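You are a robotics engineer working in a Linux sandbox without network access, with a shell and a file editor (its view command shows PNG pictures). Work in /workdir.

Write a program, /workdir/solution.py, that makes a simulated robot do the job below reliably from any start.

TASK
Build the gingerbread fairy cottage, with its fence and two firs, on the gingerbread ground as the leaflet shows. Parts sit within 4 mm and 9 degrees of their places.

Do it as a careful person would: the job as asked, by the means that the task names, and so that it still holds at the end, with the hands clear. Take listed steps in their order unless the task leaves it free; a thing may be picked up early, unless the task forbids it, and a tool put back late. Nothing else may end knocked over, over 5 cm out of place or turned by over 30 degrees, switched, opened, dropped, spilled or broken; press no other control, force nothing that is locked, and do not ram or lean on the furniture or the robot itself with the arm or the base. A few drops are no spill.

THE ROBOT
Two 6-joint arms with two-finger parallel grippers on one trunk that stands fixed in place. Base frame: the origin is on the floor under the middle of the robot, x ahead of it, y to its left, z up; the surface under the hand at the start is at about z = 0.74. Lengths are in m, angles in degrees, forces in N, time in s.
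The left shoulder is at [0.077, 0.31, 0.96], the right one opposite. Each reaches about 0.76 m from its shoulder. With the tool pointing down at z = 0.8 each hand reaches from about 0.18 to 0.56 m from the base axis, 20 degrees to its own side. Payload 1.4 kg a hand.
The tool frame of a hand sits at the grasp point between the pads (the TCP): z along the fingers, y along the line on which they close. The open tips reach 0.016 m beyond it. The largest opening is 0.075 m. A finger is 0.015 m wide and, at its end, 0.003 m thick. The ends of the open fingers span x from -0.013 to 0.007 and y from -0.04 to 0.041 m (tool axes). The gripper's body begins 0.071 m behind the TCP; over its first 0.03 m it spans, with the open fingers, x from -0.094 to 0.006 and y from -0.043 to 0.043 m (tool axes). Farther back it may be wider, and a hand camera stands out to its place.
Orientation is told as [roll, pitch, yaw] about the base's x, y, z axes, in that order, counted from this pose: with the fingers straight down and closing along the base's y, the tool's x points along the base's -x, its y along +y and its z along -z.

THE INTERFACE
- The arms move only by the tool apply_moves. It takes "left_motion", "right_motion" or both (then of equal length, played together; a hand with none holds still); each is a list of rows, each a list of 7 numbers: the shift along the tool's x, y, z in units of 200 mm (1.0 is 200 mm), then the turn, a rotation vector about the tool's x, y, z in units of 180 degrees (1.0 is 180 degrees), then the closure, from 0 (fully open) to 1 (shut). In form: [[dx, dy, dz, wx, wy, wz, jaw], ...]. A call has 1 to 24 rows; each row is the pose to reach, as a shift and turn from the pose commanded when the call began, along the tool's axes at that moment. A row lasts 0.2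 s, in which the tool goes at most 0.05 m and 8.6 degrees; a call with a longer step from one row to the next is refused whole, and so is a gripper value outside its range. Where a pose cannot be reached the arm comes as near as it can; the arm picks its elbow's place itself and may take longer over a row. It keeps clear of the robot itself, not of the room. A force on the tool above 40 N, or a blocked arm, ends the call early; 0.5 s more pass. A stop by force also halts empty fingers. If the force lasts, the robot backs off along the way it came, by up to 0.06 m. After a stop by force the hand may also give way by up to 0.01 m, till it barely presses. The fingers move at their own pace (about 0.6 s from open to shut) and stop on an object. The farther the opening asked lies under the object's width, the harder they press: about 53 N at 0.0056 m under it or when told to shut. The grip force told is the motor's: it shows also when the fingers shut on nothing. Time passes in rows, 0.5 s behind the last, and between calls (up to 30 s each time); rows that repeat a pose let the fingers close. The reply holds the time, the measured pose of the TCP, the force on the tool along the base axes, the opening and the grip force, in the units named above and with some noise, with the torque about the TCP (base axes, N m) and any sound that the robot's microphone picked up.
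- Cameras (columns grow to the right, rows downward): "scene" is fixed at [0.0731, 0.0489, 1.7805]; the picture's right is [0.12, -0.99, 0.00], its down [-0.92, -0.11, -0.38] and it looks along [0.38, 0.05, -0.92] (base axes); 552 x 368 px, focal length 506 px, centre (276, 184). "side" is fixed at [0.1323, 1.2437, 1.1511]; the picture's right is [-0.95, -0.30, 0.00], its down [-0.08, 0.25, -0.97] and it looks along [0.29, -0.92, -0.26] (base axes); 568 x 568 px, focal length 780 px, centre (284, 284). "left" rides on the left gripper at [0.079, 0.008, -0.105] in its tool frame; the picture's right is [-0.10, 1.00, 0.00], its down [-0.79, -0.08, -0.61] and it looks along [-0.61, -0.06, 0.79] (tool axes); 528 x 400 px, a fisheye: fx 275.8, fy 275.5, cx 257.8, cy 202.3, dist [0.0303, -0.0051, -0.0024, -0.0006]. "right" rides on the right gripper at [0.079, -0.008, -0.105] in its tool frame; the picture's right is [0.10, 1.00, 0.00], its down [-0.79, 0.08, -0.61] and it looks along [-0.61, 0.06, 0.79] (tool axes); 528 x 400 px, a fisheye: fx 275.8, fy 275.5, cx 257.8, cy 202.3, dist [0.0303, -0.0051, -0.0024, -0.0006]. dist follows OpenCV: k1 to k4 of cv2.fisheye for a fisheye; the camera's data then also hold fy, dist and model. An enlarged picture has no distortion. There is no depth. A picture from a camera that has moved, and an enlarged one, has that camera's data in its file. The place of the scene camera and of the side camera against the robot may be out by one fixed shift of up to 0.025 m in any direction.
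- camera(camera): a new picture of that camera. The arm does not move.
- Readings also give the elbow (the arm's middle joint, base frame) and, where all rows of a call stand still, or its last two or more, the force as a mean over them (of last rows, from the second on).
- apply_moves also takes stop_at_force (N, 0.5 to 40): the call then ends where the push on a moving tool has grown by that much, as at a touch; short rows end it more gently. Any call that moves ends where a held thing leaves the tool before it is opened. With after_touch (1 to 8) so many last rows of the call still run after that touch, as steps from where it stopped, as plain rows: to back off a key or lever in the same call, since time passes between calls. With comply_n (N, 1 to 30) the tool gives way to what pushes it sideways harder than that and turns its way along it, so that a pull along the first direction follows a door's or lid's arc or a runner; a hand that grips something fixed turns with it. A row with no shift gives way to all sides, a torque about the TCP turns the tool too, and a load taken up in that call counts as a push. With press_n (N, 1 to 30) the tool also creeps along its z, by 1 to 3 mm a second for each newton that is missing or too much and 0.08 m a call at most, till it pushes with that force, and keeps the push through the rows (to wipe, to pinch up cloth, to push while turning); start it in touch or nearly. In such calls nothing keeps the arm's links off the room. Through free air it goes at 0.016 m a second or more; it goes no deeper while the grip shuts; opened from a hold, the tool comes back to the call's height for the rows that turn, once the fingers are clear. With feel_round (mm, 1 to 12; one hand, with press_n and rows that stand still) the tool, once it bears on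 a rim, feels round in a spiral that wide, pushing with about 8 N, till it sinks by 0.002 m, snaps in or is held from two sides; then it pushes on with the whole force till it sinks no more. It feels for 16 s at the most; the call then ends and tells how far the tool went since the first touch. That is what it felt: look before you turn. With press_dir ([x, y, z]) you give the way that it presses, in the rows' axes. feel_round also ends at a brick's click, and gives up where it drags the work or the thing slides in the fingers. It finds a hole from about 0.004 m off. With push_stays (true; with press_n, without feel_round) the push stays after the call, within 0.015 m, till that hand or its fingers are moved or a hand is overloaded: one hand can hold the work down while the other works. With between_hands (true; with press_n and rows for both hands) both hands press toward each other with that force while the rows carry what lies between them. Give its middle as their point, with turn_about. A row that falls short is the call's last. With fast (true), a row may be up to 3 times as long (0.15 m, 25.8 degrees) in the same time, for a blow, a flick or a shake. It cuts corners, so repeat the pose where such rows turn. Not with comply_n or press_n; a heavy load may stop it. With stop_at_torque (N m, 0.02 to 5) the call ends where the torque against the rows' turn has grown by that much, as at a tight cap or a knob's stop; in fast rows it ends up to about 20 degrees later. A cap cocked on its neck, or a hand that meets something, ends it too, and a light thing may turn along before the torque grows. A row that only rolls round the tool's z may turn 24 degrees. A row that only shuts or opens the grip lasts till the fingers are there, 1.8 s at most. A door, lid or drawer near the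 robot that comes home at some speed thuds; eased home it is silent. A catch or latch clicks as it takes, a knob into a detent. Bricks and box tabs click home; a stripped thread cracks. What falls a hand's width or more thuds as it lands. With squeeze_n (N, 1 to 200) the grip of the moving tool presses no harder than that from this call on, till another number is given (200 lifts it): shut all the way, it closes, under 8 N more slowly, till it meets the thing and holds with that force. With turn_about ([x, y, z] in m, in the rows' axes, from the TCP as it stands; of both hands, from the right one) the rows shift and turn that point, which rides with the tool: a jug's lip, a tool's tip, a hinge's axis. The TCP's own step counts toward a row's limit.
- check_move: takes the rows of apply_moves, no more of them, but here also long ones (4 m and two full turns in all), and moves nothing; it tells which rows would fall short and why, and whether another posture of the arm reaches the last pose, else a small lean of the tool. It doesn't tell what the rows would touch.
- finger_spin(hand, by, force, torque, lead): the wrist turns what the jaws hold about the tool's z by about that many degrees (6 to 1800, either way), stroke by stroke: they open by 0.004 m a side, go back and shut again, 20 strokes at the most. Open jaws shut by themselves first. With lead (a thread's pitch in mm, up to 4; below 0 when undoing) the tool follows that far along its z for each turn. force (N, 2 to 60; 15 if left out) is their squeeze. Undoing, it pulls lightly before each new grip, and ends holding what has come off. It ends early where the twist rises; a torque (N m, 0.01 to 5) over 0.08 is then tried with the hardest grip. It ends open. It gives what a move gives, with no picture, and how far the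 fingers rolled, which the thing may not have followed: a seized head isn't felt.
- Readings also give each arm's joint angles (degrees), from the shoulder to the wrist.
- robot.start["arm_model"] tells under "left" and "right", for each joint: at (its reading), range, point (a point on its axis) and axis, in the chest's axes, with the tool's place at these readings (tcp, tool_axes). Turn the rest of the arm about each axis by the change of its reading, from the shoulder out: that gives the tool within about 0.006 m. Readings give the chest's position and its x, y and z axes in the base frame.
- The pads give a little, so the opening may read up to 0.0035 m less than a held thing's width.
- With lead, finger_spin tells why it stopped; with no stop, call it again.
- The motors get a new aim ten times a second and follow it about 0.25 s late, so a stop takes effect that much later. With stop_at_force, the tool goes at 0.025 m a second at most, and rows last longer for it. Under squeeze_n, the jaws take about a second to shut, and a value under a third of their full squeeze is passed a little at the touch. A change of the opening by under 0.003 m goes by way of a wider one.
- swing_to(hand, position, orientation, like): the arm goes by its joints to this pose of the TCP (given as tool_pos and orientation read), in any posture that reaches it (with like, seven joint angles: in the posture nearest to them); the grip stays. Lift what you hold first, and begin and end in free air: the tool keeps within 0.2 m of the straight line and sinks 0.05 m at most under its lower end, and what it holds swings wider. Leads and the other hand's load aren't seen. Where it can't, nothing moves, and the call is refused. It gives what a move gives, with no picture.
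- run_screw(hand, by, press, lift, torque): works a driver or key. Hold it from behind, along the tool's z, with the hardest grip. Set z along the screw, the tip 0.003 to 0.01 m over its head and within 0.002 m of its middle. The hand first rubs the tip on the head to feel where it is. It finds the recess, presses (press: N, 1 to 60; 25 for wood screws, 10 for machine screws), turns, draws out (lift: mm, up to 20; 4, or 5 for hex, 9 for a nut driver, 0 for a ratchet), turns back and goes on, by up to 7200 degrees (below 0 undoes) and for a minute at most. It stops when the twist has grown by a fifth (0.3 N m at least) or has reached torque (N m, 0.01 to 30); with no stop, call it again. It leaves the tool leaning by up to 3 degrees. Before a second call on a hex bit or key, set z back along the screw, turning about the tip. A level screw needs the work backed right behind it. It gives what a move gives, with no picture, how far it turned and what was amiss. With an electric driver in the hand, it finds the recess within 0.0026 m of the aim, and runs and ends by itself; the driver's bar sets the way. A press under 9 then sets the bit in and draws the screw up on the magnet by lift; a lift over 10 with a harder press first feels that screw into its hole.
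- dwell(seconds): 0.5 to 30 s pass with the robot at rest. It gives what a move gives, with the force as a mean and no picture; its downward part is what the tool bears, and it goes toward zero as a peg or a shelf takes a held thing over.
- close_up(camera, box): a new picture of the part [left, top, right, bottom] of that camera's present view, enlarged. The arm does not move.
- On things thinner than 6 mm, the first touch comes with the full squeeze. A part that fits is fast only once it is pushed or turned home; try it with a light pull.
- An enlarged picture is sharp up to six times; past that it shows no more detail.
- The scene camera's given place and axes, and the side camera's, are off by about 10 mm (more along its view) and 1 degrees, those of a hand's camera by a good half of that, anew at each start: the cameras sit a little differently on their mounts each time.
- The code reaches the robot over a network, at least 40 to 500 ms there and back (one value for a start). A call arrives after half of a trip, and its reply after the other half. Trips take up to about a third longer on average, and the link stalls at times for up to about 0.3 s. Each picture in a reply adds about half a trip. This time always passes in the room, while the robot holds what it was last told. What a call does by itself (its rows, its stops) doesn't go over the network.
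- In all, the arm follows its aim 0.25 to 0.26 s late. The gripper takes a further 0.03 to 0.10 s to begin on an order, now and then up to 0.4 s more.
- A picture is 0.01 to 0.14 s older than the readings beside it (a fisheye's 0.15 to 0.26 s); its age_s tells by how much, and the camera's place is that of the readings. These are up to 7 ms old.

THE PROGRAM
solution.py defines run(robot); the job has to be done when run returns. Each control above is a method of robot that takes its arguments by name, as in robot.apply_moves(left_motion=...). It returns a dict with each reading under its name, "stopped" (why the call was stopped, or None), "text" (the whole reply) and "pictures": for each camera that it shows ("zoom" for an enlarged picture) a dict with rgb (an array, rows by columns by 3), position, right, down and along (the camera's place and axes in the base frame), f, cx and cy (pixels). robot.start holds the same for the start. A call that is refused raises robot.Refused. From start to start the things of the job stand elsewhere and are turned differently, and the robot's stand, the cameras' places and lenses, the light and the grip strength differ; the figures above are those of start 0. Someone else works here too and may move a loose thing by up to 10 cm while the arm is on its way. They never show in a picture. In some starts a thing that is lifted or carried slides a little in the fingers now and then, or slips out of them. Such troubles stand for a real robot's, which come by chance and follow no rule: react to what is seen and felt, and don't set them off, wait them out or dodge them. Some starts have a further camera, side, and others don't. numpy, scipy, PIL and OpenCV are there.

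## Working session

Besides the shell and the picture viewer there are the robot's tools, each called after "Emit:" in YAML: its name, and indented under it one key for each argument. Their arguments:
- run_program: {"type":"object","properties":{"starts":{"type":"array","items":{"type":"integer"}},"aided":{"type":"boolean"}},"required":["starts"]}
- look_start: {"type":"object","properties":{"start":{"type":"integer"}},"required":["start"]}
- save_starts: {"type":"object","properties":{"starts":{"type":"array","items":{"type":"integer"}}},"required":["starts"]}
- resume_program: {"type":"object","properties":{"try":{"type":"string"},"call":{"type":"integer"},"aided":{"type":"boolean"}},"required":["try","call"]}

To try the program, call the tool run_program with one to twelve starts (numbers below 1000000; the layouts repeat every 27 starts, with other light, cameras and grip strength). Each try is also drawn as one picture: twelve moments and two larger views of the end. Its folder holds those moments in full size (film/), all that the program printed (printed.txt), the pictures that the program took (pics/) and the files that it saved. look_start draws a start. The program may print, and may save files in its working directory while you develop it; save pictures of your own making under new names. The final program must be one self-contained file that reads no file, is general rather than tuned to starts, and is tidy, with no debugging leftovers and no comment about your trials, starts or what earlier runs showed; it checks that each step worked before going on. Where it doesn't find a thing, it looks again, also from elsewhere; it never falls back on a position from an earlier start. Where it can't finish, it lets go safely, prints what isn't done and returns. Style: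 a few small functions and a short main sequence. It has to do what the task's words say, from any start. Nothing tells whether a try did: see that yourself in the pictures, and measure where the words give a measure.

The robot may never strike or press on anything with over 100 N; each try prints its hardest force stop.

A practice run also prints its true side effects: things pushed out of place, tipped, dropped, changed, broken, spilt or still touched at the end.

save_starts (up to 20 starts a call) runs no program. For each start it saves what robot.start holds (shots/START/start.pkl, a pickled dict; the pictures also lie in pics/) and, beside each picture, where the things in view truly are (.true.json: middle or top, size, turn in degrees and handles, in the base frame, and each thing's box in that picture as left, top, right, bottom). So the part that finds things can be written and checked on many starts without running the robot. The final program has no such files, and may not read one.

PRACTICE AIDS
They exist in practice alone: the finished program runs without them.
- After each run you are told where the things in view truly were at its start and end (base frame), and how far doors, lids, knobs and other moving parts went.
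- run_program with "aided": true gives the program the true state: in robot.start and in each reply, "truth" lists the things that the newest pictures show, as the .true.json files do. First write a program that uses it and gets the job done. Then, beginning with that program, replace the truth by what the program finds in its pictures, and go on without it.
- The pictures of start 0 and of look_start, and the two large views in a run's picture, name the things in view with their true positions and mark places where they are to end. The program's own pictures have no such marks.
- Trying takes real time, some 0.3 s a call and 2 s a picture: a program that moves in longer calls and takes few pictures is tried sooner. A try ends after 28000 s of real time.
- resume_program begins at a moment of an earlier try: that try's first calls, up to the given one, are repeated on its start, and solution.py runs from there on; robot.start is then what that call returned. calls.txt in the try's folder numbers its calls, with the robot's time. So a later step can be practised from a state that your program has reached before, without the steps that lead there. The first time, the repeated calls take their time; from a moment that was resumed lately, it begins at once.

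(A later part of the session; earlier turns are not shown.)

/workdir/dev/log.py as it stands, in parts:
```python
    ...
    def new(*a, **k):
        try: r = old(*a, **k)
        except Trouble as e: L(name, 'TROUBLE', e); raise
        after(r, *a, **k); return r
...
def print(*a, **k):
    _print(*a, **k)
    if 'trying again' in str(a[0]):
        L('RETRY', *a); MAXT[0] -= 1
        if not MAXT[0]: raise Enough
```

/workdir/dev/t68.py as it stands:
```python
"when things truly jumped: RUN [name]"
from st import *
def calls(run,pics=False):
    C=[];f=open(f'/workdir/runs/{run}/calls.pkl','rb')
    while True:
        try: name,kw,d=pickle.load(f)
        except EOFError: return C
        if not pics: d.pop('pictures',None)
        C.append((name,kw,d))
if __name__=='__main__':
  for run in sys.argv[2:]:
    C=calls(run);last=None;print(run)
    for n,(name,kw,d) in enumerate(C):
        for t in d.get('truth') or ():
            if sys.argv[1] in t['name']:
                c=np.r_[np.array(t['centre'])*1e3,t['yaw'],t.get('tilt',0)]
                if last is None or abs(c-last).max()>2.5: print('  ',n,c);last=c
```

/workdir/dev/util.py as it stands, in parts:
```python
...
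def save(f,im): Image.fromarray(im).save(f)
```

```bash
cd /workdir; cat src/70_grips.py; sed -n 1,44p src/25_parts.py | grep -n -i "fork\|point\|roll\|LEAFLET" 
```

```text
# ---------------------------------------------------------------- choosing grips

HOVER = 13  # how far a part waits over the first thing that it will meet
ROUND_ABOUT = {0: 4, -13: 4, 13: 4, -25: 1.5, 25: 1.5}  # leans round the roll, and how far past its axis the fingers then reach


class Grip:
    """A pose of the tool on a shape, with the width held there and how awkward it is.

    Before it grips and after it lets go, the hand has the given opening and stands back:
    along its fingers, or up the plate where it holds that by the neck.
    """

    def __init__(self, shape, T, width, cost=0.0, gap=12):
        self.T, self.width, self.cost = T, width, cost
        self.by_neck = bool(shape.necks) and abs(T[0, 1]) > 0.9 and T[1, 2] < -0.57
        self.by_horn = self.by_neck and abs(T[0, 3]) > 50  # one finger is then in the gable's slot, with little play
        self.opening = min(round(width) + (6 if self.by_horn else gap), WIDEST)
        x, y, z = put(inv(T), shape.cloud).T
        self.out = T[1, :3] if self.by_neck else -Z
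        between = (np.abs(x) < 12) & (np.abs(y) < self.opening / 2 + 5)
        self.back = 30 + 8 * self.by_horn if self.by_neck else 26 - z[between].min(initial=-6)
        self.away = T @ pose(self.out * self.back)


def twins(shape, place):
    """A place, and the same with the part turned about."""
    both = [place, place @ spin(Z if shape is ROOF else Y, 180)]
    return [T @ spin(Z, angle) for T in both for angle in ROUND_ABOUT] if shape is ROLL else both


def crowds(shape):
    """For each way in which a shape is built in: the obstacles that stand close by then, in the shape's frame."""
    items = [item for step in LEAFLET for item in step]
    for k, (other, place, _) in enumerate(items):
        for twin in twins(shape, place) if other is shape and shape in (WALL, DOOR, POINT) else ():
            points = put(inv(twin), np.concatenate([put(T, built.cloud) for built, T, _ in items[:k]]))
            yield lifted(points[(shape.distance(points) < 45) & (points[:, 1] > 25)], 0)


def face_grips(shape):
    """Fingers on both faces of a plate: for each direction the best few, and the best that fit among its neighbours.

    They cost more than grips on the edges, for they dent the plate.
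    """
    body, found, neighbours = shape.prisms[0], [], list(crowds(shape))[:2]
    x, y = (grid(np.arange(-72, 73, 3), np.arange(-66, 67, 3)) + shape.middle[:2]).T
    for angle in -120, -105, -90, -75, -60, *range(-48, 49, 8), 60, 75, 90, 105, 120:
        poses = pose(np.c_[x, y, 0 * x]) @ spin(Z, angle) @ spin(X, 90) @ shift(z=-8)
        cover = (body.rim(put(poses, grid((-6, -3, 0, 3, 6), (0,), (1, 5, 9, 13)))) < -0.5).mean(1)
        poses, cover = poses[cover > 0.6], cover[cover > 0.6]
        behind_tips = np.arange(0, 120, 2)
        depth = ((body.rim(put(poses, grid((0,), (0,), 16 - behind_tips))) < 0) * behind_tips).max(1)
        aside = np.abs(put(inv(poses), shape.middle[None])[:, 0, 0])
        cost = (angle / 50) ** 2 + aside / 25 + 4 * (1 - cover) + np.abs(depth - 22) / 12
        order = np.argsort(cost)
        order = order[depth[order] < 45]
        for flipped in poses, poses @ spin(Z, 180):
            free = order[keeps_off(hand(7), flipped[order], lifted(thin(shape.cloud, 120), 0)) > -0.1]
            chosen = []
            for k in free:
                if len(chosen) < 3 and all(norm((poses[k] - poses[j])[:3, 3]) > 15 for j in chosen):
                    chosen.append(k)
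            for crowd in neighbours if len(free) and abs(angle) < 70 else ():
                space = keeps_off(hand(19), flipped[free], crowd)
                chosen += [free[np.argmin(cost[free] + 10 / np.maximum(space, 0.1))]] * int(space.max() > 3)
            found += [Grip(shape, flipped[k], 7, cost[k] + 4) for k in set(chosen)]
    return found


def crosswise_grips(shape, centre, width, depth, leans, cost):
    """Fingers that close along y of the centre, come down its z and reach depth beyond it with their lower corner."""
    poses = {lean: spin(Y, lean) @ DOWN @ shift(z=depth - 16 - 5 * abs(np.tan(np.radians(lean)))) for lean in leans}
    return [Grip(shape, centre @ spin(Z, flip) @ T, width, cost + (lean / 35) ** 2) for lean, T in poses.items() for flip in (0, 180)]


def neck_grips(shape, x, y, width):
    """Fingers that come from the top on two edges of a plate, with their lower corner in the middle of the edge."""
    centre = shift(x, y) @ spin(X, -90)
    poses = {lean: spin(Y, lean) @ DOWN @ shift(np.clip(lean / 5, -6, 6), 0, -16) for lean in range(-45, 46, 9)}
    return [Grip(shape, centre @ spin(Z, flip) @ T, width, (lean / 35) ** 2) for lean, T in poses.items() for flip in (90, -90)]


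@functools.cache
def grips(shape):
    """All ways to hold a shape."""
    if shape is ROLL:
        return [grip for along in (-40, -20, 0, 20, 40) for angle, depth in ROUND_ABOUT.items() for grip in crosswise_grips(
            shape, shift(z=along) @ spin(Z, angle) @ spin(X, -90) @ spin(Z, 90), 13, depth, range(-45, 46, 15),
            abs(along) / 25 + (angle / 12) ** 2)]
    if shape is ROOF:
        return [grip for heading in range(0, 180, 15) for grip in crosswise_grips(
            shape, shift(z=11) @ spin(Z, heading), 18, 5.5, (-41, -33, -24, -12, 0, 12, 24, 33, 41), abs(np.sin(np.radians(heading))))]
    found = face_grips(shape)
    for x, y, heading, width in shape.spans:
        for face in 0, 180:
            found += crosswise_grips(shape, shift(x, y) @ spin(X, face) @ spin(Z, heading + 90), width, 2.5, range(-30, 31, 15), 2)
    return found + [grip for neck in shape.necks for grip in neck_grips(shape, *neck)]


class Hold:
    """An arm with a grip, and what follows: a place to put the part in, or the hold that takes it over."""

    def __init__(self, arm, grip, cost, then=None):
        self.arm, self.grip, self.cost, self.then = arm, grip, cost, then


def strain(q):
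    """How awkward joint angles are; a posture that will not do counts a hundred."""
    slack = np.minimum(ease(q), 80 - np.abs(q[..., 4] - 90))
    return np.where(slack > 3, 8 / np.maximum(slack, 3), 100)


def holds(room, part, T, move, ways):
    """The holds that can take or leave a part at the pose T, and move it from there by that shift."""
    obstacles, points, found = room.things(but=[part]), put(T, part.shape.cloud), []
    lowest = points[:, 2].min() + (15 if np.ptp(points[:, 2]) > 45 and part.shape is not ROOF else 0)
    for opening in sorted({grip.opening for grip in ways}):
        alike = [grip for grip in ways if grip.opening == opening]
        tool, away = T @ [grip.T for grip in alike], T @ [grip.away for grip in alike]
        too_low = put(tool, hand(opening).tips)[..., 2].min(1) < lowest - 2
        for arm in room.arms:
            q = arm.solve(np.stack([tool, away, pose(move / 2) @ tool, pose(move) @ tool], 1))
            effort = strain(q).max(1) + 100 * too_low
            chosen = np.nonzero(effort < 100)[0]
            if len(chosen):
                spaces = room.clearance(arm, q[chosen].reshape(-1, 6), obstacles, hand(opening)).reshape(-1, 4).min(1)
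                found += [Hold(arm, alike[k], effort[k] + 10 / space, T) for k, space in zip(chosen, spaces) if space > 2]
    return found


def cheapest(found, part):
    """The best of the holds, with a little chance so that one which fails is not tried for ever."""
    if not found:
        raise Trouble(f"no hand can get at the {part.shape.name}")
    return min(found, key=lambda hold: hold.cost + hold.grip.cost + 0.7 * RANDOM.random())


def takeover(grip, goal, least=5):
    """What it costs to hand a part over from a grip to the goal's.

    None where the hands would come too near, or squeeze it the same way, which crushes it.
    """
    between = inv(grip.T) @ goal.grip.T
    space = abs(between[1, 1]) < 0.6 and hand(grip.opening).distance(put(between, hand(goal.grip.opening).cloud)).min()
    return 4.5 + between[2, 2] + 12 / space if space > least else None


def headroom(room, part):
    """How far a part has to be raised to come free."""
    heights = np.arange(5, 100, 5)
    space = keeps_off(part.shape, pose(np.outer(heights, Z)) @ part.T, room.things(but=[part]))
    if part.built and space.min() < -2.5:
        raise Trouble(f"another part rests on the {part.shape.name}")
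    return max(35, heights[space < 3].max(initial=0) + 10)


def pickups(room, part):
    return holds(room, part, part.T, headroom(room, part) * Z, grips(part.shape))


def landings(room, part, ways):
    """The holds that can put a part in its place."""
    return [hold for twin in twins(part.shape, part.place) for hold in holds(room, part, room.ground.T @ twin, (part.entry + HOVER) * Z, ways)]


def plan(room, part, whim=0):
    """The first of the holds that bring a part to its place, or None. whim adds chance, and weighs against the present grip."""
    holder, plans = room.holder(part), []
    own = [holder.grip] if holder else []
    starts = {(hold.arm, hold.grip): hold.cost for hold in ([Hold(holder, own[0], 0)] if holder else pickups(room, part))}
    ways = grips(part.shape) + own
    goals = landings(room, part, ways)
    for goal in goals:
        goal.cost += 4 * whim * (goal.grip in own)
    for swaps in range(3):
        for goal in goals:
            goal.cost += goal.grip.cost + whim * RANDOM.random()
        plans += [(goal.cost + starts[goal.arm, goal.grip], goal) for goal in goals if (goal.arm, goal.grip) in starts]
        if swaps == 2 or not starts or part.shape in (ROOF, ROLL) or any(cost < 14 + 12 * swaps for cost, _ in plans):
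            return min(plans, key=lambda item: item[0], default=(0, None))[1]
        best = {(goal.arm, goal.grip): goal for goal in sorted(goals, key=lambda goal: -goal.cost) if goal.grip not in own}
        takers, goals = sorted(best.values(), key=lambda goal: goal.cost), []
        for arm in room.arms:
            others = [goal for goal in takers if goal.arm is not arm]
            for grip in ways:
                choice = others[:10] + thin(others[10:], 60 if (arm, grip) in starts else 12)
                options = [(cost + goal.cost, k) for k, goal in enumerate(choice) if (cost := takeover(grip, goal))]
                if options:
                    goals.append(Hold(arm, grip, min(options)[0], choice[min(options)[1]]))


def perch(room, part):
    """A free place of a fir, where one arm can stand a small part and the other can take it on to its own place, or None."""
    host, taken = {DOOR: FORK, FORK: FORK, POINT: POINT}.get(part.shape), [other.place for other in room.parts if other.built or other is part]
    ways, standing, before = [], copy.copy(part), part.place
    for place in (place for step in LEAFLET for shape, place, _ in step if shape is host):
        if not any(place is other for other in taken):
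            standing.T, part.place = room.ground.T @ place, place
            legs = plan(room, part), plan(room, standing)
            ways += [(legs[0].cost + legs[1].cost, place)] if all(legs) else []
    part.place = before
    return min((way for way in ways if way[0] < 24), key=lambda way: way[0], default=(0, None))[1]


20:FORK = Shape("forked fir half", [Prism("fir", mirrored((24, 0), (24, 12), *tiers(12), (10.7, 84), (6.6, 84), (4.6, 82), (4.6, 47.4)))],
22:POINT = Shape("pointed fir half", [Prism("fir", mirrored((4.6, 37.2), (4.6, 2), (6.6, 0), *tiers(0), (0, 92)))],
26:ROLL = Shape("ridge roll", [Prism("wafer", arc(0, 0, 6.5, 0, 345, 23), low=-60, high=60)], covers=[])
33:# The leaflet: each part, its place on the ground, and how far above that place it first meets something.
35:LEAFLET = [
40:    [(ROLL, shift(-55, 25, 125) @ UPRIGHT, 12)],
41:    [(FORK, shift(x, y, -12) @ UPRIGHT, 12) for x, y, _, _ in RINGS[4:]],
42:    [(POINT, shift(x, y, 0) @ CROSSWISE, 72) for x, y, _, _ in RINGS[4:]]]
```

```bash
cd /workdir; ls -la runs/*/calls.pkl | awk '{print $5, $9}' | tail -40; for r in runs/036_*; do echo $r; grep -h "measure.*pointed fir half.*ground" $r/log.txt | sed 's/cpu *[0-9]* //; s/moved [^]]*]//g; s/  */ /g; s/pointed fir half//; s/measure//' | awk '{$2=""; print}' | cut -c1-90 | head -14 | tr '\n' ';'; echo; done
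```

```text
6366391 runs/008_start9/calls.pkl
22386000 runs/009_start1/calls.pkl
18243674 runs/009_start10/calls.pkl
18162705 runs/009_start6/calls.pkl
18108662 runs/009_start7/calls.pkl
2094657 runs/010_start7/calls.pkl
2089453 runs/010_start8/calls.pkl
35297486 runs/011_start0/calls.pkl
16474172 runs/011_start7/calls.pkl
18905136 runs/011_start8/calls.pkl
13992072 runs/012_start8/calls.pkl
13537285 runs/013_start8/calls.pkl
6936432 runs/014_start8/calls.pkl
15091195 runs/015_start0/calls.pkl
5915775 runs/015_start7/calls.pkl
9270854 runs/015_start9/calls.pkl
1663699 runs/016_start7/calls.pkl
1677111 runs/016_start8/calls.pkl
1736674 runs/016_start9/calls.pkl
34701423 runs/017_start8/calls.pkl
35911429 runs/017_start9/calls.pkl
22322015 runs/018_start8/calls.pkl
23724603 runs/018_start9/calls.pkl
14442255 runs/019_start11/calls.pkl
13764040 runs/019_start9/calls.pkl
3873777 runs/020_start11/calls.pkl
14148482 runs/021_start11/calls.pkl
13366087 runs/021_start8/calls.pkl
35010501 runs/022_start6/calls.pkl
15927614 runs/022_start9/calls.pkl
20981371 runs/023_start8/calls.pkl
34164791 runs/024_start8/calls.pkl
3998220 runs/025_start34/calls.pkl
32813031 runs/026_start13/calls.pkl
33581718 runs/027_start13/calls.pkl
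36722354 runs/027_start35/calls.pkl
36955689 runs/027_start38/calls.pkl
37355539 runs/027_start6/calls.pkl
36567719 runs/029_start29/calls.pkl
24708294 runs/029_start37/calls.pkl
runs/036_start27
607  True [606, 607] [0.49 0.68] ground [0.6 0.77];617  True [616, 617] [0.2 0.48] ground [0.57 0.63];623  True [622, 623] [0.23 0.46] ground [0.61 0.69];642  True [641, 642] [0.47 0.79] ground [0.36 0.69];652  True [651, 652] [0.22 0.5 ] ground [0.34 0.67];658  True [657, 658] [0.21 0.5 ] ground [0.32 0.67];676  True [675, 676] [0.54 0.77] ground [0.74 0.7 ];686  True [685, 686] [0.33 0.49] ground [0.69 0.64];692  True [691, 692] [0.33 0.48] ground [0.69 0.66];708  True [708, 706] [0.27 0.44] ground [0.77 0.67];712  True [712, 710] [0.42 0.26] ground [0.51 0.69];
runs/036_start29
564  True [563, 564] [0.51 0.69] ground [0.7 0.64];574  False [573, 574] [0.06 0.08] ground [0.6 0.54];576  False [576, 573, 574] [0.07 0.12 0.04] ground [0.43 0.62 0.53];578  False [578, 576, 573, 574] [0.09 0.02 0.13 0.02] ground [0.59 0.43 0.6 0.54];584  False [583, 584] [0.09 0.13] ground [0.52 0.57];586  False [586, 583, 584] [0.24 0.02 0.2 ] ground [0.62 0.51 0.56];588  False [588, 586, 583, 584] [0.01 0.08 0.02 0.03] ground [0.42 0.64 0.53 0.55];594  True [594, 592] [0.35 0.44] ground [0.54 0.55];896  True [895, 896] [0.54 0.44] ground [0.44 0.66];906  False [905, 906] [0.01 0.05] ground [0.54 0.6 ];908  False [908, 905, 906] [0.01 0.01 0.01] ground [0.52 0.55 0.61];910  True [910, 908, 905, 906] [0.32 0.41 0.24 0.39] ground [0.4 0.59 0.48 0.6 ];916  False [915, 916] [0.02 0.07] ground [0.52 0.7 ];918  False [918, 915, 916] [0.07 0.02 0.03] ground [0.49 0.46 0.69];
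runs/036_start30
644  True [643, 644] [0.77 0.33] ground [0.72 0.8 ];654  False [653, 654] [0.09 0.05] ground [0.65 0.66];656  True [656, 653, 654] [0.45 0.38 0.35] ground [0.67 0.69 0.66];662  True [661, 662] [0.52 0.33] ground [0.67 0.74];681  False [680, 681] [0.06 0.67] ground [0.36 0.69];683  False [683, 680, 681] [0.17 0.02 0.69] ground [0.33 0.35 0.7 ];685  True [685, 683, 680, 681] [0.14 0.2 0.12 0.68] ground [0.47 0.33 0.39 0.68];695  True [694, 695] [0.25 0.45] ground [0.54 0.66];701  True [700, 701] [0.42 0.4 ] ground [0.53 0.68];721  True [720, 721] [0.72 0.32] ground [0.62 0.77];731  True [730, 731] [0.4 0.34] ground [0.57 0.68];737  True [736, 737] [0.52 0.22] ground [0.59 0.74];753  False [753, 751] [0.06 0.04] ground [0.59 0.76];755  True [755, 753, 751] [0.5 0.32 0.38] ground [0.71 0.55 0.82];
runs/036_start33
534  False [533, 534] [0.08 0.06] ground [0.7 0.6];536  False [536, 533, 534] [0.06 0.07 0.11] ground [0.58 0.69 0.6 ];538  False [538, 536, 533, 534] [0.08 0.03 0.08 0.08] ground [0.68 0.57 0.69 0.59];545  False [544, 545] [0.07 0.07] ground [0.51 0.6 ];547  False [547, 544, 545] [0.05 0.05 0.06] ground [0.66 0.5 0.6 ];549  False [549, 547, 544, 545] [0.01 0.14 0.06 0.05] ground [0.6 0.66 0.51 0.62];556  False [555, 556] [0.09 0.04] ground [0.56 0.61];558  False [558, 555, 556] [0.07 0.1 0.01] ground [0.58 0.56 0.61];560  False [560, 558, 555, 556] [0.12 0.05 0.08 0.07] ground [0.58 0.57 0.56 0.59];
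runs/036_start34
505  True [504, 505] [0.42 0.75] ground [0.59 0.67];515  False [514, 515] [0.16 0.51] ground [0.63 0.65];517  True [517, 514, 515] [0.4 0.18 0.52] ground [0.62 0.63 0.64];523  True [522, 523] [0.5 0.45] ground [0.59 0.68];541  True [540, 541] [0.64 0.78] ground [0.7 0.62];551  True [550, 551] [0.35 0.57] ground [0.68 0.57];557  True [556, 557] [0.4 0.5] ground [0.67 0.65];600  True [600, 598] [0.45 0.34] ground [0.71 0.63];604  True [604, 602] [0.41 0.48] ground [0.64 0.69];
runs/036_start35
568  True [567, 568] [0.64 0.7 ] ground [0.72 0.7 ];578  True [577, 578] [0.41 0.4 ] ground [0.66 0.68];584  True [583, 584] [0.52 0.37] ground [0.65 0.68];603  True [602, 603] [0.62 0.71] ground [0.56 0.67];613  True [612, 613] [0.25 0.53] ground [0.61 0.61];619  True [618, 619] [0.35 0.47] ground [0.66 0.7 ];635  True [635, 633] [0.54 0.39] ground [0.74 0.76];639  True [639, 637] [0.31 0.57] ground [0.62 0.7 ];
runs/036_start36
500  False [499, 500] [0.19 0.07] ground [0.71 0.62];503  True [503, 499, 500] [0.68 0.41 0.15] ground [0.62 0.74 0.67];515  False [514, 515] [0.71 0.12] ground [0.6 0.66];517  True [517, 514, 515] [0.53 0.71 0.09] ground [0.63 0.7 0.67];529  True [528, 529] [0.55 0.23] ground [0.7 0.69];542  False [541, 542] [0.4 0.07] ground [0.71 0.65];544  True [544, 541, 542] [0.65 0.51 0.12] ground [0.6 0.71 0.67];556  False [555, 556] [0.17 0.13] ground [0.57 0.65];558  True [558, 555, 556] [0.5 0.71 0.14] ground [0.66 0.49 0.66];570  False [569, 570] [0.15 0.17] ground [0.65 0.66];572  True [572, 569, 570] [0.76 0.48 0.15] ground [0.74 0.66 0.68];584  False [583, 584] [0.33 0.27] ground [0.71 0.64];586  True [586, 583, 584] [0.69 0.76 0.15] ground [0.65 0.73 0.67];665  False [664, 665] [0.47 0.07] ground [0.68 0.7 ];
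runs/036_start37
597  True [596, 597] [0.52 0.72] ground [0.64 0.69];607  True [606, 607] [0.38 0.46] ground [0.48 0.68];613  True [612, 613] [0.41 0.39] ground [0.69 0.65];631  True [630, 631] [0.71 0.71] ground [0.61 0.62];641  True [640, 641] [0.72 0.71] ground [0.6 0.57];651  True [650, 651] [0.33 0.45] ground [0.57 0.56];657  True [656, 657] [0.51 0.42] ground [0.61 0.65];673  True [673, 671] [0.58 0.29] ground [0.67 0.63];677  True [677, 675] [0.45 0.41] ground [0.71 0.64];
```

```bash
cd /workdir; sed -n 12,26p src/25_parts.py; cat dev/hs.py; nproc; free -g | head -2
```

```text
             [frame(0, 33.2, 14, 12.2), [(0, 21), (0, 45.4)], [(-14, 33.2), (14, 33.2)], scallops(-32, 32, 56.7, 4, 5.2)],
             spans=[(x, 30, 90, 60) for x in (-20, 0, 20)])
DOOR = Shape("door", [Prism("red", [(-15, 0), (15, 0), *arc(0, 42.6, 15, 0, 180, 6)])],
             [[(-10.2, 16.5), (10.2, 16.5), *arc(0, 42.9, 10.2, 0, 180, 6), (-10.2, 16.5)]],
             spans=[(0, 14, 0, 30), (0, 34, 0, 30)], necks=[(0, 29, 30)], step=1.5)
FENCE = Shape("fence", [Prism("ginger", mirrored((45, 0), (45, 39), (36, 50), (27, 39), (18, 50), (9, 39), (0, 50)))],
              [[(x, 15), (x, 41)] for x in range(-36, 37, 18)] + [[(-42, 31.7), (42, 31.7)]],
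              spans=[(x, 25, 90, 50) for x in (-18, 0, 18)])
FORK = Shape("forked fir half", [Prism("fir", mirrored((24, 0), (24, 12), *tiers(12), (10.7, 84), (6.6, 84), (4.6, 82), (4.6, 47.4)))],
             snow(12), spans=[(0, 43, 0, 56), (0, 4, 0, 48)], necks=[(0, 61, 38)])
POINT = Shape("pointed fir half", [Prism("fir", mirrored((4.6, 37.2), (4.6, 2), (6.6, 0), *tiers(0), (0, 92)))],
              snow(0) + [scallops(-11, 11, 68.8, 2, 5.2)], spans=[(0, 31, 0, 56), (0, 57, 0, 38)], necks=[(0, 49, 38)])
ROOF = Shape("roof", [Prism("cocoa", frame(0, 0, 46, 60)[:4]), Prism("red", arc(0, 0, 8.8, 0, 345, 23), low=3.5, high=18)],
             lattice(), step=4, faces=(1,))
ROLL = Shape("ridge roll", [Prism("wafer", arc(0, 0, 6.5, 0, 345, 23), low=-60, high=60)], covers=[])
"harness: rebuild the measures of a run"
from t68 import *
import cv2
SH={s.name:s for s in [GROUND]+[s for st in LEAFLET for s,_,_ in st]}
def measures(run):
    f=open(f'/workdir/runs/{run}/meas.pkl','rb');ms=[]
    while True:
        try: ms.append(pickle.load(f))
        except EOFError: return ms
def picture(C,n):
    p=dict(next(iter(C[n][2]['pictures'].values())));p['rgb']=cv2.imdecode(p['rgb'],-1);return p
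def views_of(C,m):
    out=[]
    for call,T,rng,bl in m['views']:
        p=picture(C,call);v=View(p,T,T[:3,3]+T[:3,2]*rng,[(SH[s] if isinstance(s,str) else hand(s),B) for s,B in bl],DENTED);v.rgb=p['rgb'];v.call=call;out.append(v)
    return out
def true_at(C,n,name):
    for d in C[n::-1]:
        for t in d[2].get('truth') or ():
            if name in t['name']: return t
def true_ground(C,n):
    t=true_at(C,n,'ground');return shift(t['centre'][0]*1e3,t['centre'][1]*1e3,LAWN)@spin(Z,t['yaw'])
class R0:
    "room stand-in for measure"
    def __init__(s,m):
        s.parts=[Part(SH[n],T) for n,T in zip(m['names'],m['before'])]
        for p,q in zip(s.parts,m['squash']): p.squash=q
        s.ground=next((p for p in s.parts if p.shape is GROUND),None)
    def blockers(s,but): return []
    def found(s,p,T): p.T=T
def draw(v,things,size=500):
    im=np.ascontiguousarray(v.rgb[:,:,::-1]).astype('u1');k=size/im.shape[1];im=cv2.resize(im,None,fx=k,fy=k)
    for (shape,T),col in zip(things,[(0,0,255),(255,0,0),(0,255,255),(255,0,255)]*4):
        for ic,c,rows in features(shape,T,v.T[:3,3],[(shape,T)]):
            for x,y in v.pixels(put(inv(v.T)@T,rows[:,0]))*k:
                if abs(x)+abs(y)<1e4: cv2.circle(im,(int(x),int(y)),1,col,-1)
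    cv2.putText(im,str(getattr(v,'call','')),(5,18),0,.6,(255,255,255),2);return im
def sheet(name,ims,cols=4):
    h=max(i.shape[0] for i in ims);w=max(i.shape[1] for i in ims);ims=[np.pad(i,((0,h-i.shape[0]),(0,w-i.shape[1]),(0,0))) for i in ims]
    ims+=[ims[0]*0]*(-len(ims)%cols);cv2.imwrite(f'/workdir/v/{name}.png',np.vstack([np.hstack(ims[k:k+cols]) for k in range(0,len(ims),cols)]))
2
               total        used        free      shared  buff/cache   available
Mem:               3           0           3           0           0           3
```

```bash
cd /workdir; ./lg 036_start33 " 484 .*STATE" 200 | head -42; ls runs/036_start33
```

```text
 484 999 STATE checked forked fir half
 486 1002 measure True [486] pointed fir half [0.75] moved [3.1 2 -0.6 -0.1 -0.3 0.6]
 486 1002 plan pointed fir half 
 486 1002 plan pointed fir half right w38 tips [0 51.5 4.8] z [0 -0.89 0.45] cost 20.6; left w7 tips [-4.5 30.5 0.] z [1 0 0.] cost 14.6; right w38 tips [0 49 0.] z [0 -1 0.] cost 1.3;
 486 1002 plan pointed fir half left w38 tips [0 49.3 1.8] z [0 -0.99 0.16] cost 1.0;
 488 1018 measure True [488] pointed fir half [0.74] moved [0.5 -0.1 -0.6 0 -0.1 -0.5]
 488 1018 plan pointed fir half right w38 tips [0 50.1 3.4] z [0 -0.95 0.31] cost 20.5; left w7 tips [-4.5 30.5 0.] z [1 0 0.] cost 14.6; right w38 tips [0 49 0.] z [0 -1 0.] cost 1.3;
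 488 1018 plan pointed fir half 
 488 1018 plan pointed fir half left w38 tips [0 49.3 1.8] z [0 -0.99 0.16] cost 1.4;
 491 1042 measure True [488, 491] pointed fir half [0.74 0.75] moved [-2.6 0.7 2.1 -0.3 0 0.]
 494 1048 stroke passed 2.9 sq 49.7/0 tool [1.4 -0.3 2.6 0.1 0.3 -0.1] F [-1.6, -1.2, 0.4]
 495 1051 clasp 38 -> 38.0 5.9
 500 1062 measure True [500, 498] pointed fir half [0.48 0.65] moved [0.4 -0.1 0.6 -1.3 0.6 -0.2]
 502 1066 measure True [500, 498, 502] pointed fir half [0.48 0.64 0.36] moved [0.1 0.1 0.8 0.1 0 -0.]
 505 1073 stroke passed 1.9 sq 20.1/0 tool [0.5 -2 1.9 0 -0.1 0.2] F [0.9, 1.1, -0.3]
 506 1076 stroke passed 1.3 sq 20.1/0 tool [0.5 0 1.3 0.2 0.1 0.] F [0.6, 1.5, -0.5]
 510 1084 clasp 7 -> 4.6 7.3
 514 1089 let_go right 45
 519 1100 measure True [519, 517] pointed fir half [0.78 0.48] moved [0.6 0.2 0.4 -0.5 0.4 -0.4]
 521 1104 measure True [519, 517, 521] pointed fir half [0.78 0.48 0.73] moved [-0.3 -1.5 -0.6 0.3 -0.1 0.1]
 524 1110 stroke passed 2.0 sq 49.9/0 tool [0.5 1.9 2 -0.6 -0.4 0.2] F [-0.4, 0.1, -1.1]
 525 1114 clasp 38 -> 38.7 6.1
 529 1119 let_go left 50
 534 1131 measure False [533, 534] pointed fir half [0.08 0.06] moved [0 0 0 0 0 -0.] ground [0.7 0.6] moved [0 0 0 0 0 -0.]
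 536 1136 measure False [536, 533, 534] pointed fir half [0.06 0.07 0.11] moved [0 0 0 0 0 -0.] ground [0.58 0.69 0.6] moved [0 0 0 0 0 -0.]
 538 1141 measure False [538, 536, 533, 534] pointed fir half [0.08 0.03 0.08 0.08] moved [0 0 0 0 0 -0.] ground [0.68 0.57 0.69 0.59] moved [0 0 0 0 0 -0.]
 538 1141 carry_in TROUBLE the pointed fir half cannot be made out over its place
 538 1141 RETRY the pointed fir half cannot be made out over its place; trying again
 540 1148 measure True [540] ground [0.55] moved [0.3 2.5 3.7 0.1 -0.1 0.1]
 540 1148 plan pointed fir half right w38 tips [0 47 -0.4] z [0 -1 0.01] cost 5.6;
 545 1161 measure False [544, 545] pointed fir half [0.07 0.07] moved [0 0 0 0 0 -0.] ground [0.51 0.6] moved [0 0 0 0 0 0.]
 547 1164 measure False [547, 544, 545] pointed fir half [0.05 0.05 0.06] moved [0 0 0 0 0 -0.] ground [0.66 0.5 0.6] moved [0 0 0 0 0 0.]
 549 1168 measure False [549, 547, 544, 545] pointed fir half [0.01 0.14 0.06 0.05] moved [0 0 0 0 0 -0.] ground [0.6 0.66 0.51 0.62] moved [0 0 0 0 0 0.]
 549 1168 carry_in TROUBLE the pointed fir half cannot be made out over its place
 549 1168 RETRY the pointed fir half cannot be made out over its place; trying again
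 551 1175 measure True [551] ground [0.62] moved [-2.8 2.3 -2.9 -0.1 0.1 -0.]
 551 1175 plan pointed fir half right w38 tips [0 47 -0.4] z [0 -1 0.01] cost 10.0;
 556 1186 measure False [555, 556] pointed fir half [0.09 0.04] moved [0 0 0 0 0 0.] ground [0.56 0.61] moved [0 0 0 0 0 0.]
 558 1192 measure False [558, 555, 556] pointed fir half [0.07 0.1 0.01] moved [0 0 0 0 0 0.] ground [0.58 0.56 0.61] moved [0 0 0 0 0 0.]
 560 1196 measure False [560, 558, 555, 556] pointed fir half [0.12 0.05 0.08 0.07] moved [0 0 0 0 0 0.] ground [0.58 0.57 0.56 0.59] moved [0 0 0 0 0 0.]
 560 1196 carry_in TROUBLE the pointed fir half cannot be made out over its place
 560 1196 RETRY the pointed fir half cannot be made out over its place; trying again
calls.txt
film.png
log.txt
meas.pkl
printed.txt
solution.py
state129.pkl
state154.pkl
state181.pkl
state185.pkl
state189.pkl
state221.pkl
state225.pkl
state229.pkl
state260.pkl
state292.pkl
state32.pkl
state324.pkl
state328.pkl
state332.pkl
state357.pkl
state361.pkl
state385.pkl
state389.pkl
state427.pkl
state453.pkl
state480.pkl
state484.pkl
state74.pkl
```

```bash
cd /workdir; python3 -c "
from PIL import Image
im=Image.open('runs/036_start33/film.png');print(im.size)
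im2=Image.open('runs/036_start29/film.png');print(im2.size)
"; ./lg 036_start36 "STATE checked forked" 170 | grep -v seated | head -60
```

```text
(1280, 1000)
(1280, 1000)
 485 1036 STATE checked forked fir half
 487 1039 measure True [487] pointed fir half [0.72] moved [-0.9 -0.2 -2.7 0.6 0.8 0.1]
 487 1039 plan pointed fir half right w7 tips [-14.4 22.6 0.] z [0.14 -0.99 0.] cost 9.2;
 491 1051 measure True [487, 491] pointed fir half [0.71 0.64] moved [-1.4 0.6 2.5 -0.4 0 0.]
 494 1057 stroke passed 2.6 sq 18.5/0 tool [-0.7 -1.8 2.6 0.4 -0.2 0.1] F [-1.8, 0.4, 0.8]
 495 1061 clasp 7 -> 5.5 8.0
 500 1072 measure False [499, 500] pointed fir half [0.19 0.07] moved [0 0 0 0 0 -0.] ground [0.71 0.62] moved [0 0 0 0 0 -0.]
 503 1082 measure True [503, 499, 500] pointed fir half [0.68 0.41 0.15] moved [1.6 -2.8 -0.7 -0.6 0.8 -4.3] ground [0.62 0.74 0.67] moved [1.3 0 -1.5 0 -0.1 -0.1]
 505 1087 stroke passed 5.6 sq 5.5/7 load [-0.3 -5.6 -0.6 0 0.1 -0.] F [1.8, -0.3, 0.0]
 505 1087 start_in True [-0.3 66.4 -0.6 0 0.1 -0.] F [1.8, -0.3, 0.0]
 512 1103 push_home False [0.4 3.8 2.2 -0.4 -0.3 0.1] F [-1.0, -0.3, 0.8]
 515 1105 measure False [514, 515] pointed fir half [0.71 0.12] moved [0 0 0 0 0 -0.] ground [0.6 0.66] moved [0 0 0 0 0 0.]
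 517 1113 measure True [517, 514, 515] pointed fir half [0.53 0.71 0.09] moved [1.1 0.1 0.1 0.4 -0.8 -0.4] ground [0.63 0.7 0.67] moved [0 0.4 -0.8 0 0 -0.]
 519 1118 stroke passed 4.7 sq 5.5/9 load [-0.6 -4.8 -0.5 0.3 -0.3 -0.2] F [1.5, 0.7, -0.6]
 519 1118 start_in True [-0.5 67.2 -0.5 0.3 -0.3 -0.2] F [1.5, 0.7, -0.6]
 526 1133 push_home False [0.9 4.4 2.7 -0.7 0 0.2] F [0.4, 0.8, 1.5]
 529 1136 measure True [528, 529] pointed fir half [0.55 0.23] moved [-2.4 -1.1 -0.9 0.3 -0.1 -0.1] ground [0.7 0.69] moved [0.1 -0.2 0.4 0 0 -0.]
 531 1140 stroke passed 3.7 sq 5.5/8 load [-0.9 -3.7 1 -0.2 0.2 -0.] F [0.5, -0.9, 2.0]
 531 1140 start_in True [-0.8 68.3 1.8 -0.2 0.2 -0.] F [0.5, -0.9, 2.0]
 539 1158 push_home False [0.1 2.7 1.7 -0.5 0.2 -0.] F [1.3, 0.8, 1.9]
 542 1161 measure False [541, 542] pointed fir half [0.4 0.07] moved [0 0 0 0 0 0.] ground [0.71 0.65] moved [0 0 0 0 0 -0.]
 544 1171 measure True [544, 541, 542] pointed fir half [0.65 0.51 0.12] moved [1.4 1 0.5 -0.3 0.2 0.1] ground [0.6 0.71 0.67] moved [-0.2 0.2 -0.2 0 0 0.]
 546 1176 stroke passed 3.8 sq 5.5/8 load [0.7 -3.8 -0.2 -0.1 -0.2 -0.] F [-0.9, -0.7, -0.1]
 546 1176 start_in True [0.8 68.2 -1 -0.1 -0.2 -0.] F [-0.9, -0.7, -0.1]
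 553 1191 push_home False [0.5 4.2 1.7 -0.7 0.2 0.2] F [0.0, -0.6, 1.6]
 556 1194 measure False [555, 556] pointed fir half [0.17 0.13] moved [0 0 0 0 0 0.] ground [0.57 0.65] moved [0 0 0 0 0 -0.]
 558 1201 measure True [558, 555, 556] pointed fir half [0.5 0.71 0.14] moved [-0.5 -0.3 0.6 0.2 -0.6 -0.2] ground [0.66 0.49 0.66] moved [0.4 -0.2 0 0 0 0.]
 560 1206 stroke passed 6.5 sq 5.5/7 load [-0.7 -6.6 -0.5 0.2 0 -0.1] F [1.8, 0.3, 0.3]
 560 1206 start_in True [-0.7 65.4 -0.5 0.2 0 -0.1] F [1.8, 0.3, 0.3]
 567 1221 push_home False [-0.4 4.4 1.5 -0.3 -0.1 0.1] F [2.9, 1.2, 1.3]
 570 1224 measure False [569, 570] pointed fir half [0.15 0.17] moved [0 0 0 0 0 0.] ground [0.65 0.66] moved [0 0 0 0 0 -0.]
 572 1231 measure True [572, 569, 570] pointed fir half [0.76 0.48 0.15] moved [0.2 0.1 0.1 -0.4 0.7 -0.1] ground [0.74 0.66 0.68] moved [-0.3 0.4 0.2 0 0 0.]
 574 1235 stroke passed 5.2 sq 5.5/8 load [0.8 -5.2 0.6 -0.1 0.2 -0.1] F [0.2, 0.3, 1.0]
 574 1235 start_in True [0.8 66.8 2.1 -0.1 0.2 -0.1] F [0.2, 0.3, 1.0]
 581 1251 push_home False [0 4.3 1.8 -0.5 -0.2 0.1] F [3.4, 1.5, 2.2]
 584 1254 measure False [583, 584] pointed fir half [0.33 0.27] moved [0 0 0 0 0 -0.] ground [0.71 0.64] moved [0 0 0 0 0 0.]
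 586 1259 measure True [586, 583, 584] pointed fir half [0.69 0.76 0.15] moved [-1 -1.2 2.1 0 -0.2 -0.3] ground [0.65 0.73 0.67] moved [-0.2 0.2 -0.1 0 0 0.1]
 588 1264 stroke passed 5.2 sq 5.5/8 load [0.5 -5.1 0.9 -0.2 0 0.3] F [1.0, 0.9, 0.4]
 588 1264 start_in True [0.6 66.9 -0.6 -0.2 0 0.3] F [1.0, 0.9, 0.4]
 593 1274 push_home False [2.9 34 1.1 -0.3 0 0.8] F [0.2, 0.3, 2.5]
 594 1277 carry_in TROUBLE the pointed fir half does not go in
 594 1277 RETRY the pointed fir half does not go in; trying again
 596 1280 measure True [596] ground [0.63] moved [1.1 -0.9 -0.3 0 0 -0.1]
 596 1280 plan pointed fir half 
 596 1280 plan pointed fir half 
 596 1280 plan pointed fir half 
 599 1305 set_down TROUBLE the right arm was stopped: right hand out of reach, approached as far as the arm can
 599 1305 carry_in TROUBLE the right arm was stopped: right hand out of reach, approached as far as the arm can
 599 1305 RETRY the right arm was stopped: right hand out of reach, approached as far as the arm can; trying again
 601 1309 measure True [601] ground [0.52] moved [-2.5 -3.5 1 -0.1 0 0.7]
 601 1309 plan pointed fir half 
 601 1309 plan pointed fir half 
 601 1309 plan pointed fir half right w7 tips [-14.4 22.6 0.] z [0.14 -0.99 0.] cost 9.0;
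 607 1338 let_go right 50
 607 1338 TRUE door[0 -1 0.]t0 wind[0 1 0.]t0 door[2 -1 0.]t0 fenc[-1 0 0.]t0 wall[-1 0 0.]t0 fork[1 0 0.]t0 wall[-2 0 0.]t0 fork[-1 1 0.]t0 roof[1 0 1.]t45 roof[-1 0 1.]
 609 1342 measure True [609] ground [0.69] moved [2.5 3.2 -0.9 0.1 -0.1 -0.6]
 611 1346 measure False [611] pointed fir half [0.17] moved [0 0 0 0 0 -0.]
 613 1352 measure False [613, 611] pointed fir half [0.04 0.24] moved [0 0 0 0 0 -0.]
 615 1356 measure False [615, 613, 611] pointed fir half [0.03 0.03 0.12] moved [0 0 0 0 0 -0.]
 617 1361 pose pointed fir half [617] [350 133.7 738.6] 1.03 0.71
```

```bash
cd /workdir; python3 -c "
from PIL import Image
a=Image.open('runs/036_start33/film.png').convert('RGB');b=Image.open('runs/036_start29/film.png').convert('RGB')
o=Image.new('RGB',(1280,920));o.paste(a.crop((0,540,1280,1000)),(0,0));o.paste(b.crop((0,540,1280,1000)),(0,460));o.save('v/f.png')"
```

```text
(no output)
```

View /workdir/v/f.png

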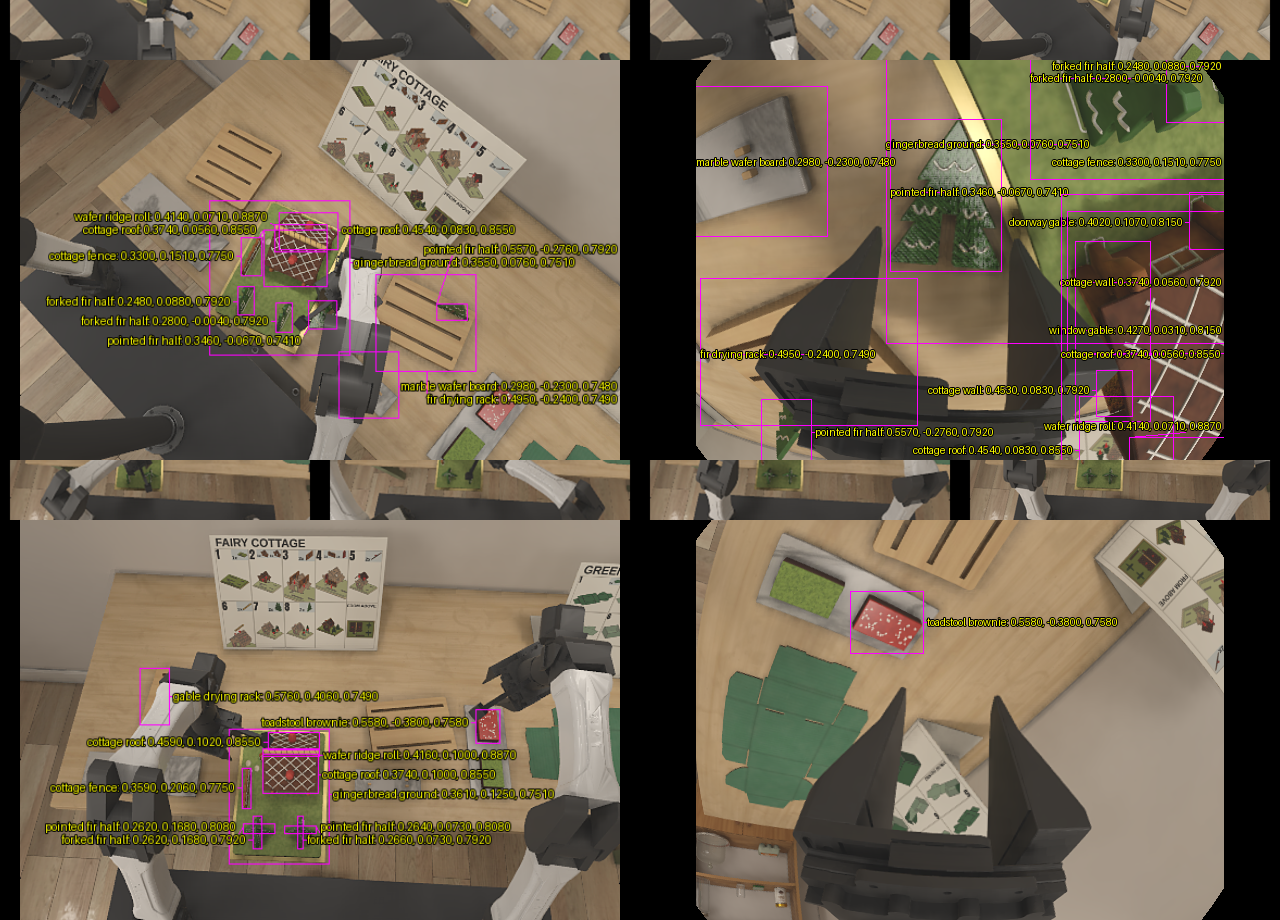

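```bash
cd /workdir; cat dev/st.py; cat dev/t42.py; grep -n "LIMITS\|^REST\|def ease" -A1 src/40_arm.py src/10_geometry.py | head -30
```

```text
from fake import *
import collections
np.set_printoptions(precision=1,suppress=True,linewidth=220)
def room_at(run,call):
    s=pickle.load(open(f'/workdir/runs/{run}/state{call}.pkl','rb'));room=M.Room(Fake(0))
    for a,d,k in zip(room.arms,s['arms'],s['loads']): a.__dict__.update(d);a.load=None if k is None else room.parts[k]
    room.ground.T,room.leaflet,room.handled=s['ground'],s['leaflet'],s['colours'] is True or s['colours']==DENTED
    for p,e in zip(room.parts,s['parts']):
        vars(p).update(e)
        if p.place is not None: p.place=next(pl for st in LEAFLET for _,pl,_ in st if np.allclose(pl,p.place))
    if 'table' in s: room.racks,room.boards,room.table=s['racks'],s['boards'],s['table']
    return room
def view_at(room,C,n,target):
    p=pic(C[n]);arm=room.arms[C[n][1]['camera']=='right'];arm.load=None;arm.note(camera_pose(p)@inv(arm.told_mount))
    v=View(p,arm.T@arm.mount,np.array(target),[(hand(75),arm.T)],DENTED if room.handled else COLOURS);v.rgb=p['rgb'];return v
def replay(run,call,held=None):
    "room at a call: last state, then measured poses, arms as read; held=(arm index, part index, clasp call)"
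    import glob
    st=max(n for n in(int(f.split('state')[-1][:-4]) for f in glob.glob(f'/workdir/runs/{run}/state*.pkl')) if n<=call)
    room=room_at(run,st);C=[];f=open(f'/workdir/runs/{run}/calls.pkl','rb')
    for n in range(call+1):
        name,kw,d=pickle.load(f);d.pop('pictures');C.append(d)
    def arms_at(n):
        d=next(d for d in C[n::-1] if 'left_width' in d)
        for a in room.arms: a.read(d);a.aim=a.q;a.opening=a.width
    f=open(f'/workdir/runs/{run}/meas.pkl','rb');ms=[]
    while True:
        try: m=pickle.load(f)
        except EOFError: break
        if st<m['n']<=call and m['ok']: ms.append(m)
    if held:
        arm,part=room.arms[held[0]],room.parts[held[1]]
        m=[m for m in ms if m['names'][0]==part.shape.name][-1];arms_at(max(held[2],m['n']));part.T=m['after'][0];arm.load,arm.grasp=part,inv(part.T)@arm.T
    arms_at(call);return room
"planner only: for each layout the plans for all parts"
from fake import *
np.set_printoptions(precision=0,suppress=True,linewidth=220)
def setup(n):
    room=M.Room(Fake(n));free=list(truths(n))
    room.ground.T=[t[1] for t in free if t[0] is GROUND][0]
    for p in room.parts:
        k=[k for k,t in enumerate(free) if t[0] is p.shape][0];room.found(p,free.pop(k)[1])
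    M.search=lambda *a:0;M.marble=lambda *a:true_boards(n);survey(room);allot(room);return room
def chain_(h):
    t=''
    while isinstance(h,Hold): t+=f'{h.arm.name[0].upper()}{h.grip.width:.0f}';h=h.then
    return t
def walk(room):
    for part in room.parts:
        yield part
        part.T=room.ground.T@part.place;part.built=True
def counts(room,part):
    ways=grips(part.shape);S=holds(room,part,part.T,headroom(room,part)*Z,ways)
    G=[h for tw in twins(part.shape,part.place) for h in holds(room,part,room.ground.T@tw,(part.entry+HOVER)*Z,ways)]
    f=lambda H:' '.join(f'{k}x{v}' for k,v in sorted(collections.Counter(f'{h.arm.name[0].upper()}{h.grip.width:.0f}' for h in H).items()))
    return f'at {part.centre} S[{f(S)}] G[{f(G)}]'
import collections
if __name__=='__main__':
  for n in map(int,sys.argv[1:]):
    room=setup(n);t0=time.time();pull=best_pull(room);t0=time.time()-t0;T=room.ground.T
    blocking=in_way(room,pull)
    if 1:
        room.ground.T=pose(pull)@T
        for p in blocking: p.T=p.T.copy();p.T[:2,3]=(340,-230) if p.shape is ROLL else (330,400)
    out=f'{n} {t0:.0f}s G{T[:2,3]} yaw {np.degrees(np.arctan2(T[1,0],T[0,0])):.0f} to{room.ground.T[:2,3]} {[p.shape.name[:4] for p in blocking]}';more=[]
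    for part in walk(room):
        t=time.time();h=plan(room,part,0);out+=f' {part.shape.name[:4]}:{chain_(h)}'+(f'({h.cost:.0f})' if h else 'NONE')
        if not h: out+=' perch' if perch(room,part) is not None else ''
        if not h or h.cost>12: more.append(f'    {part.shape.name} {counts(room,part)}')
    print(out,*more,sep='\n',flush=True)
src/40_arm.py:3:LIMITS = np.array([[-148, 173], [-88, 118], [34, 175], [-88, 88], [2, 178], [-118, 118]])
src/40_arm.py-4-UPPER_ARM, FOREARM, KINK = 264, np.hypot(245, 60), np.arctan2(60, 245)
--
src/40_arm.py:35:def ease(q):
src/40_arm.py-36-    """How many degrees the joints keep from their limits."""
src/40_arm.py:37:    return np.minimum(q - LIMITS[:, 0], LIMITS[:, 1] - q).min(-1)
src/40_arm.py-38-
```

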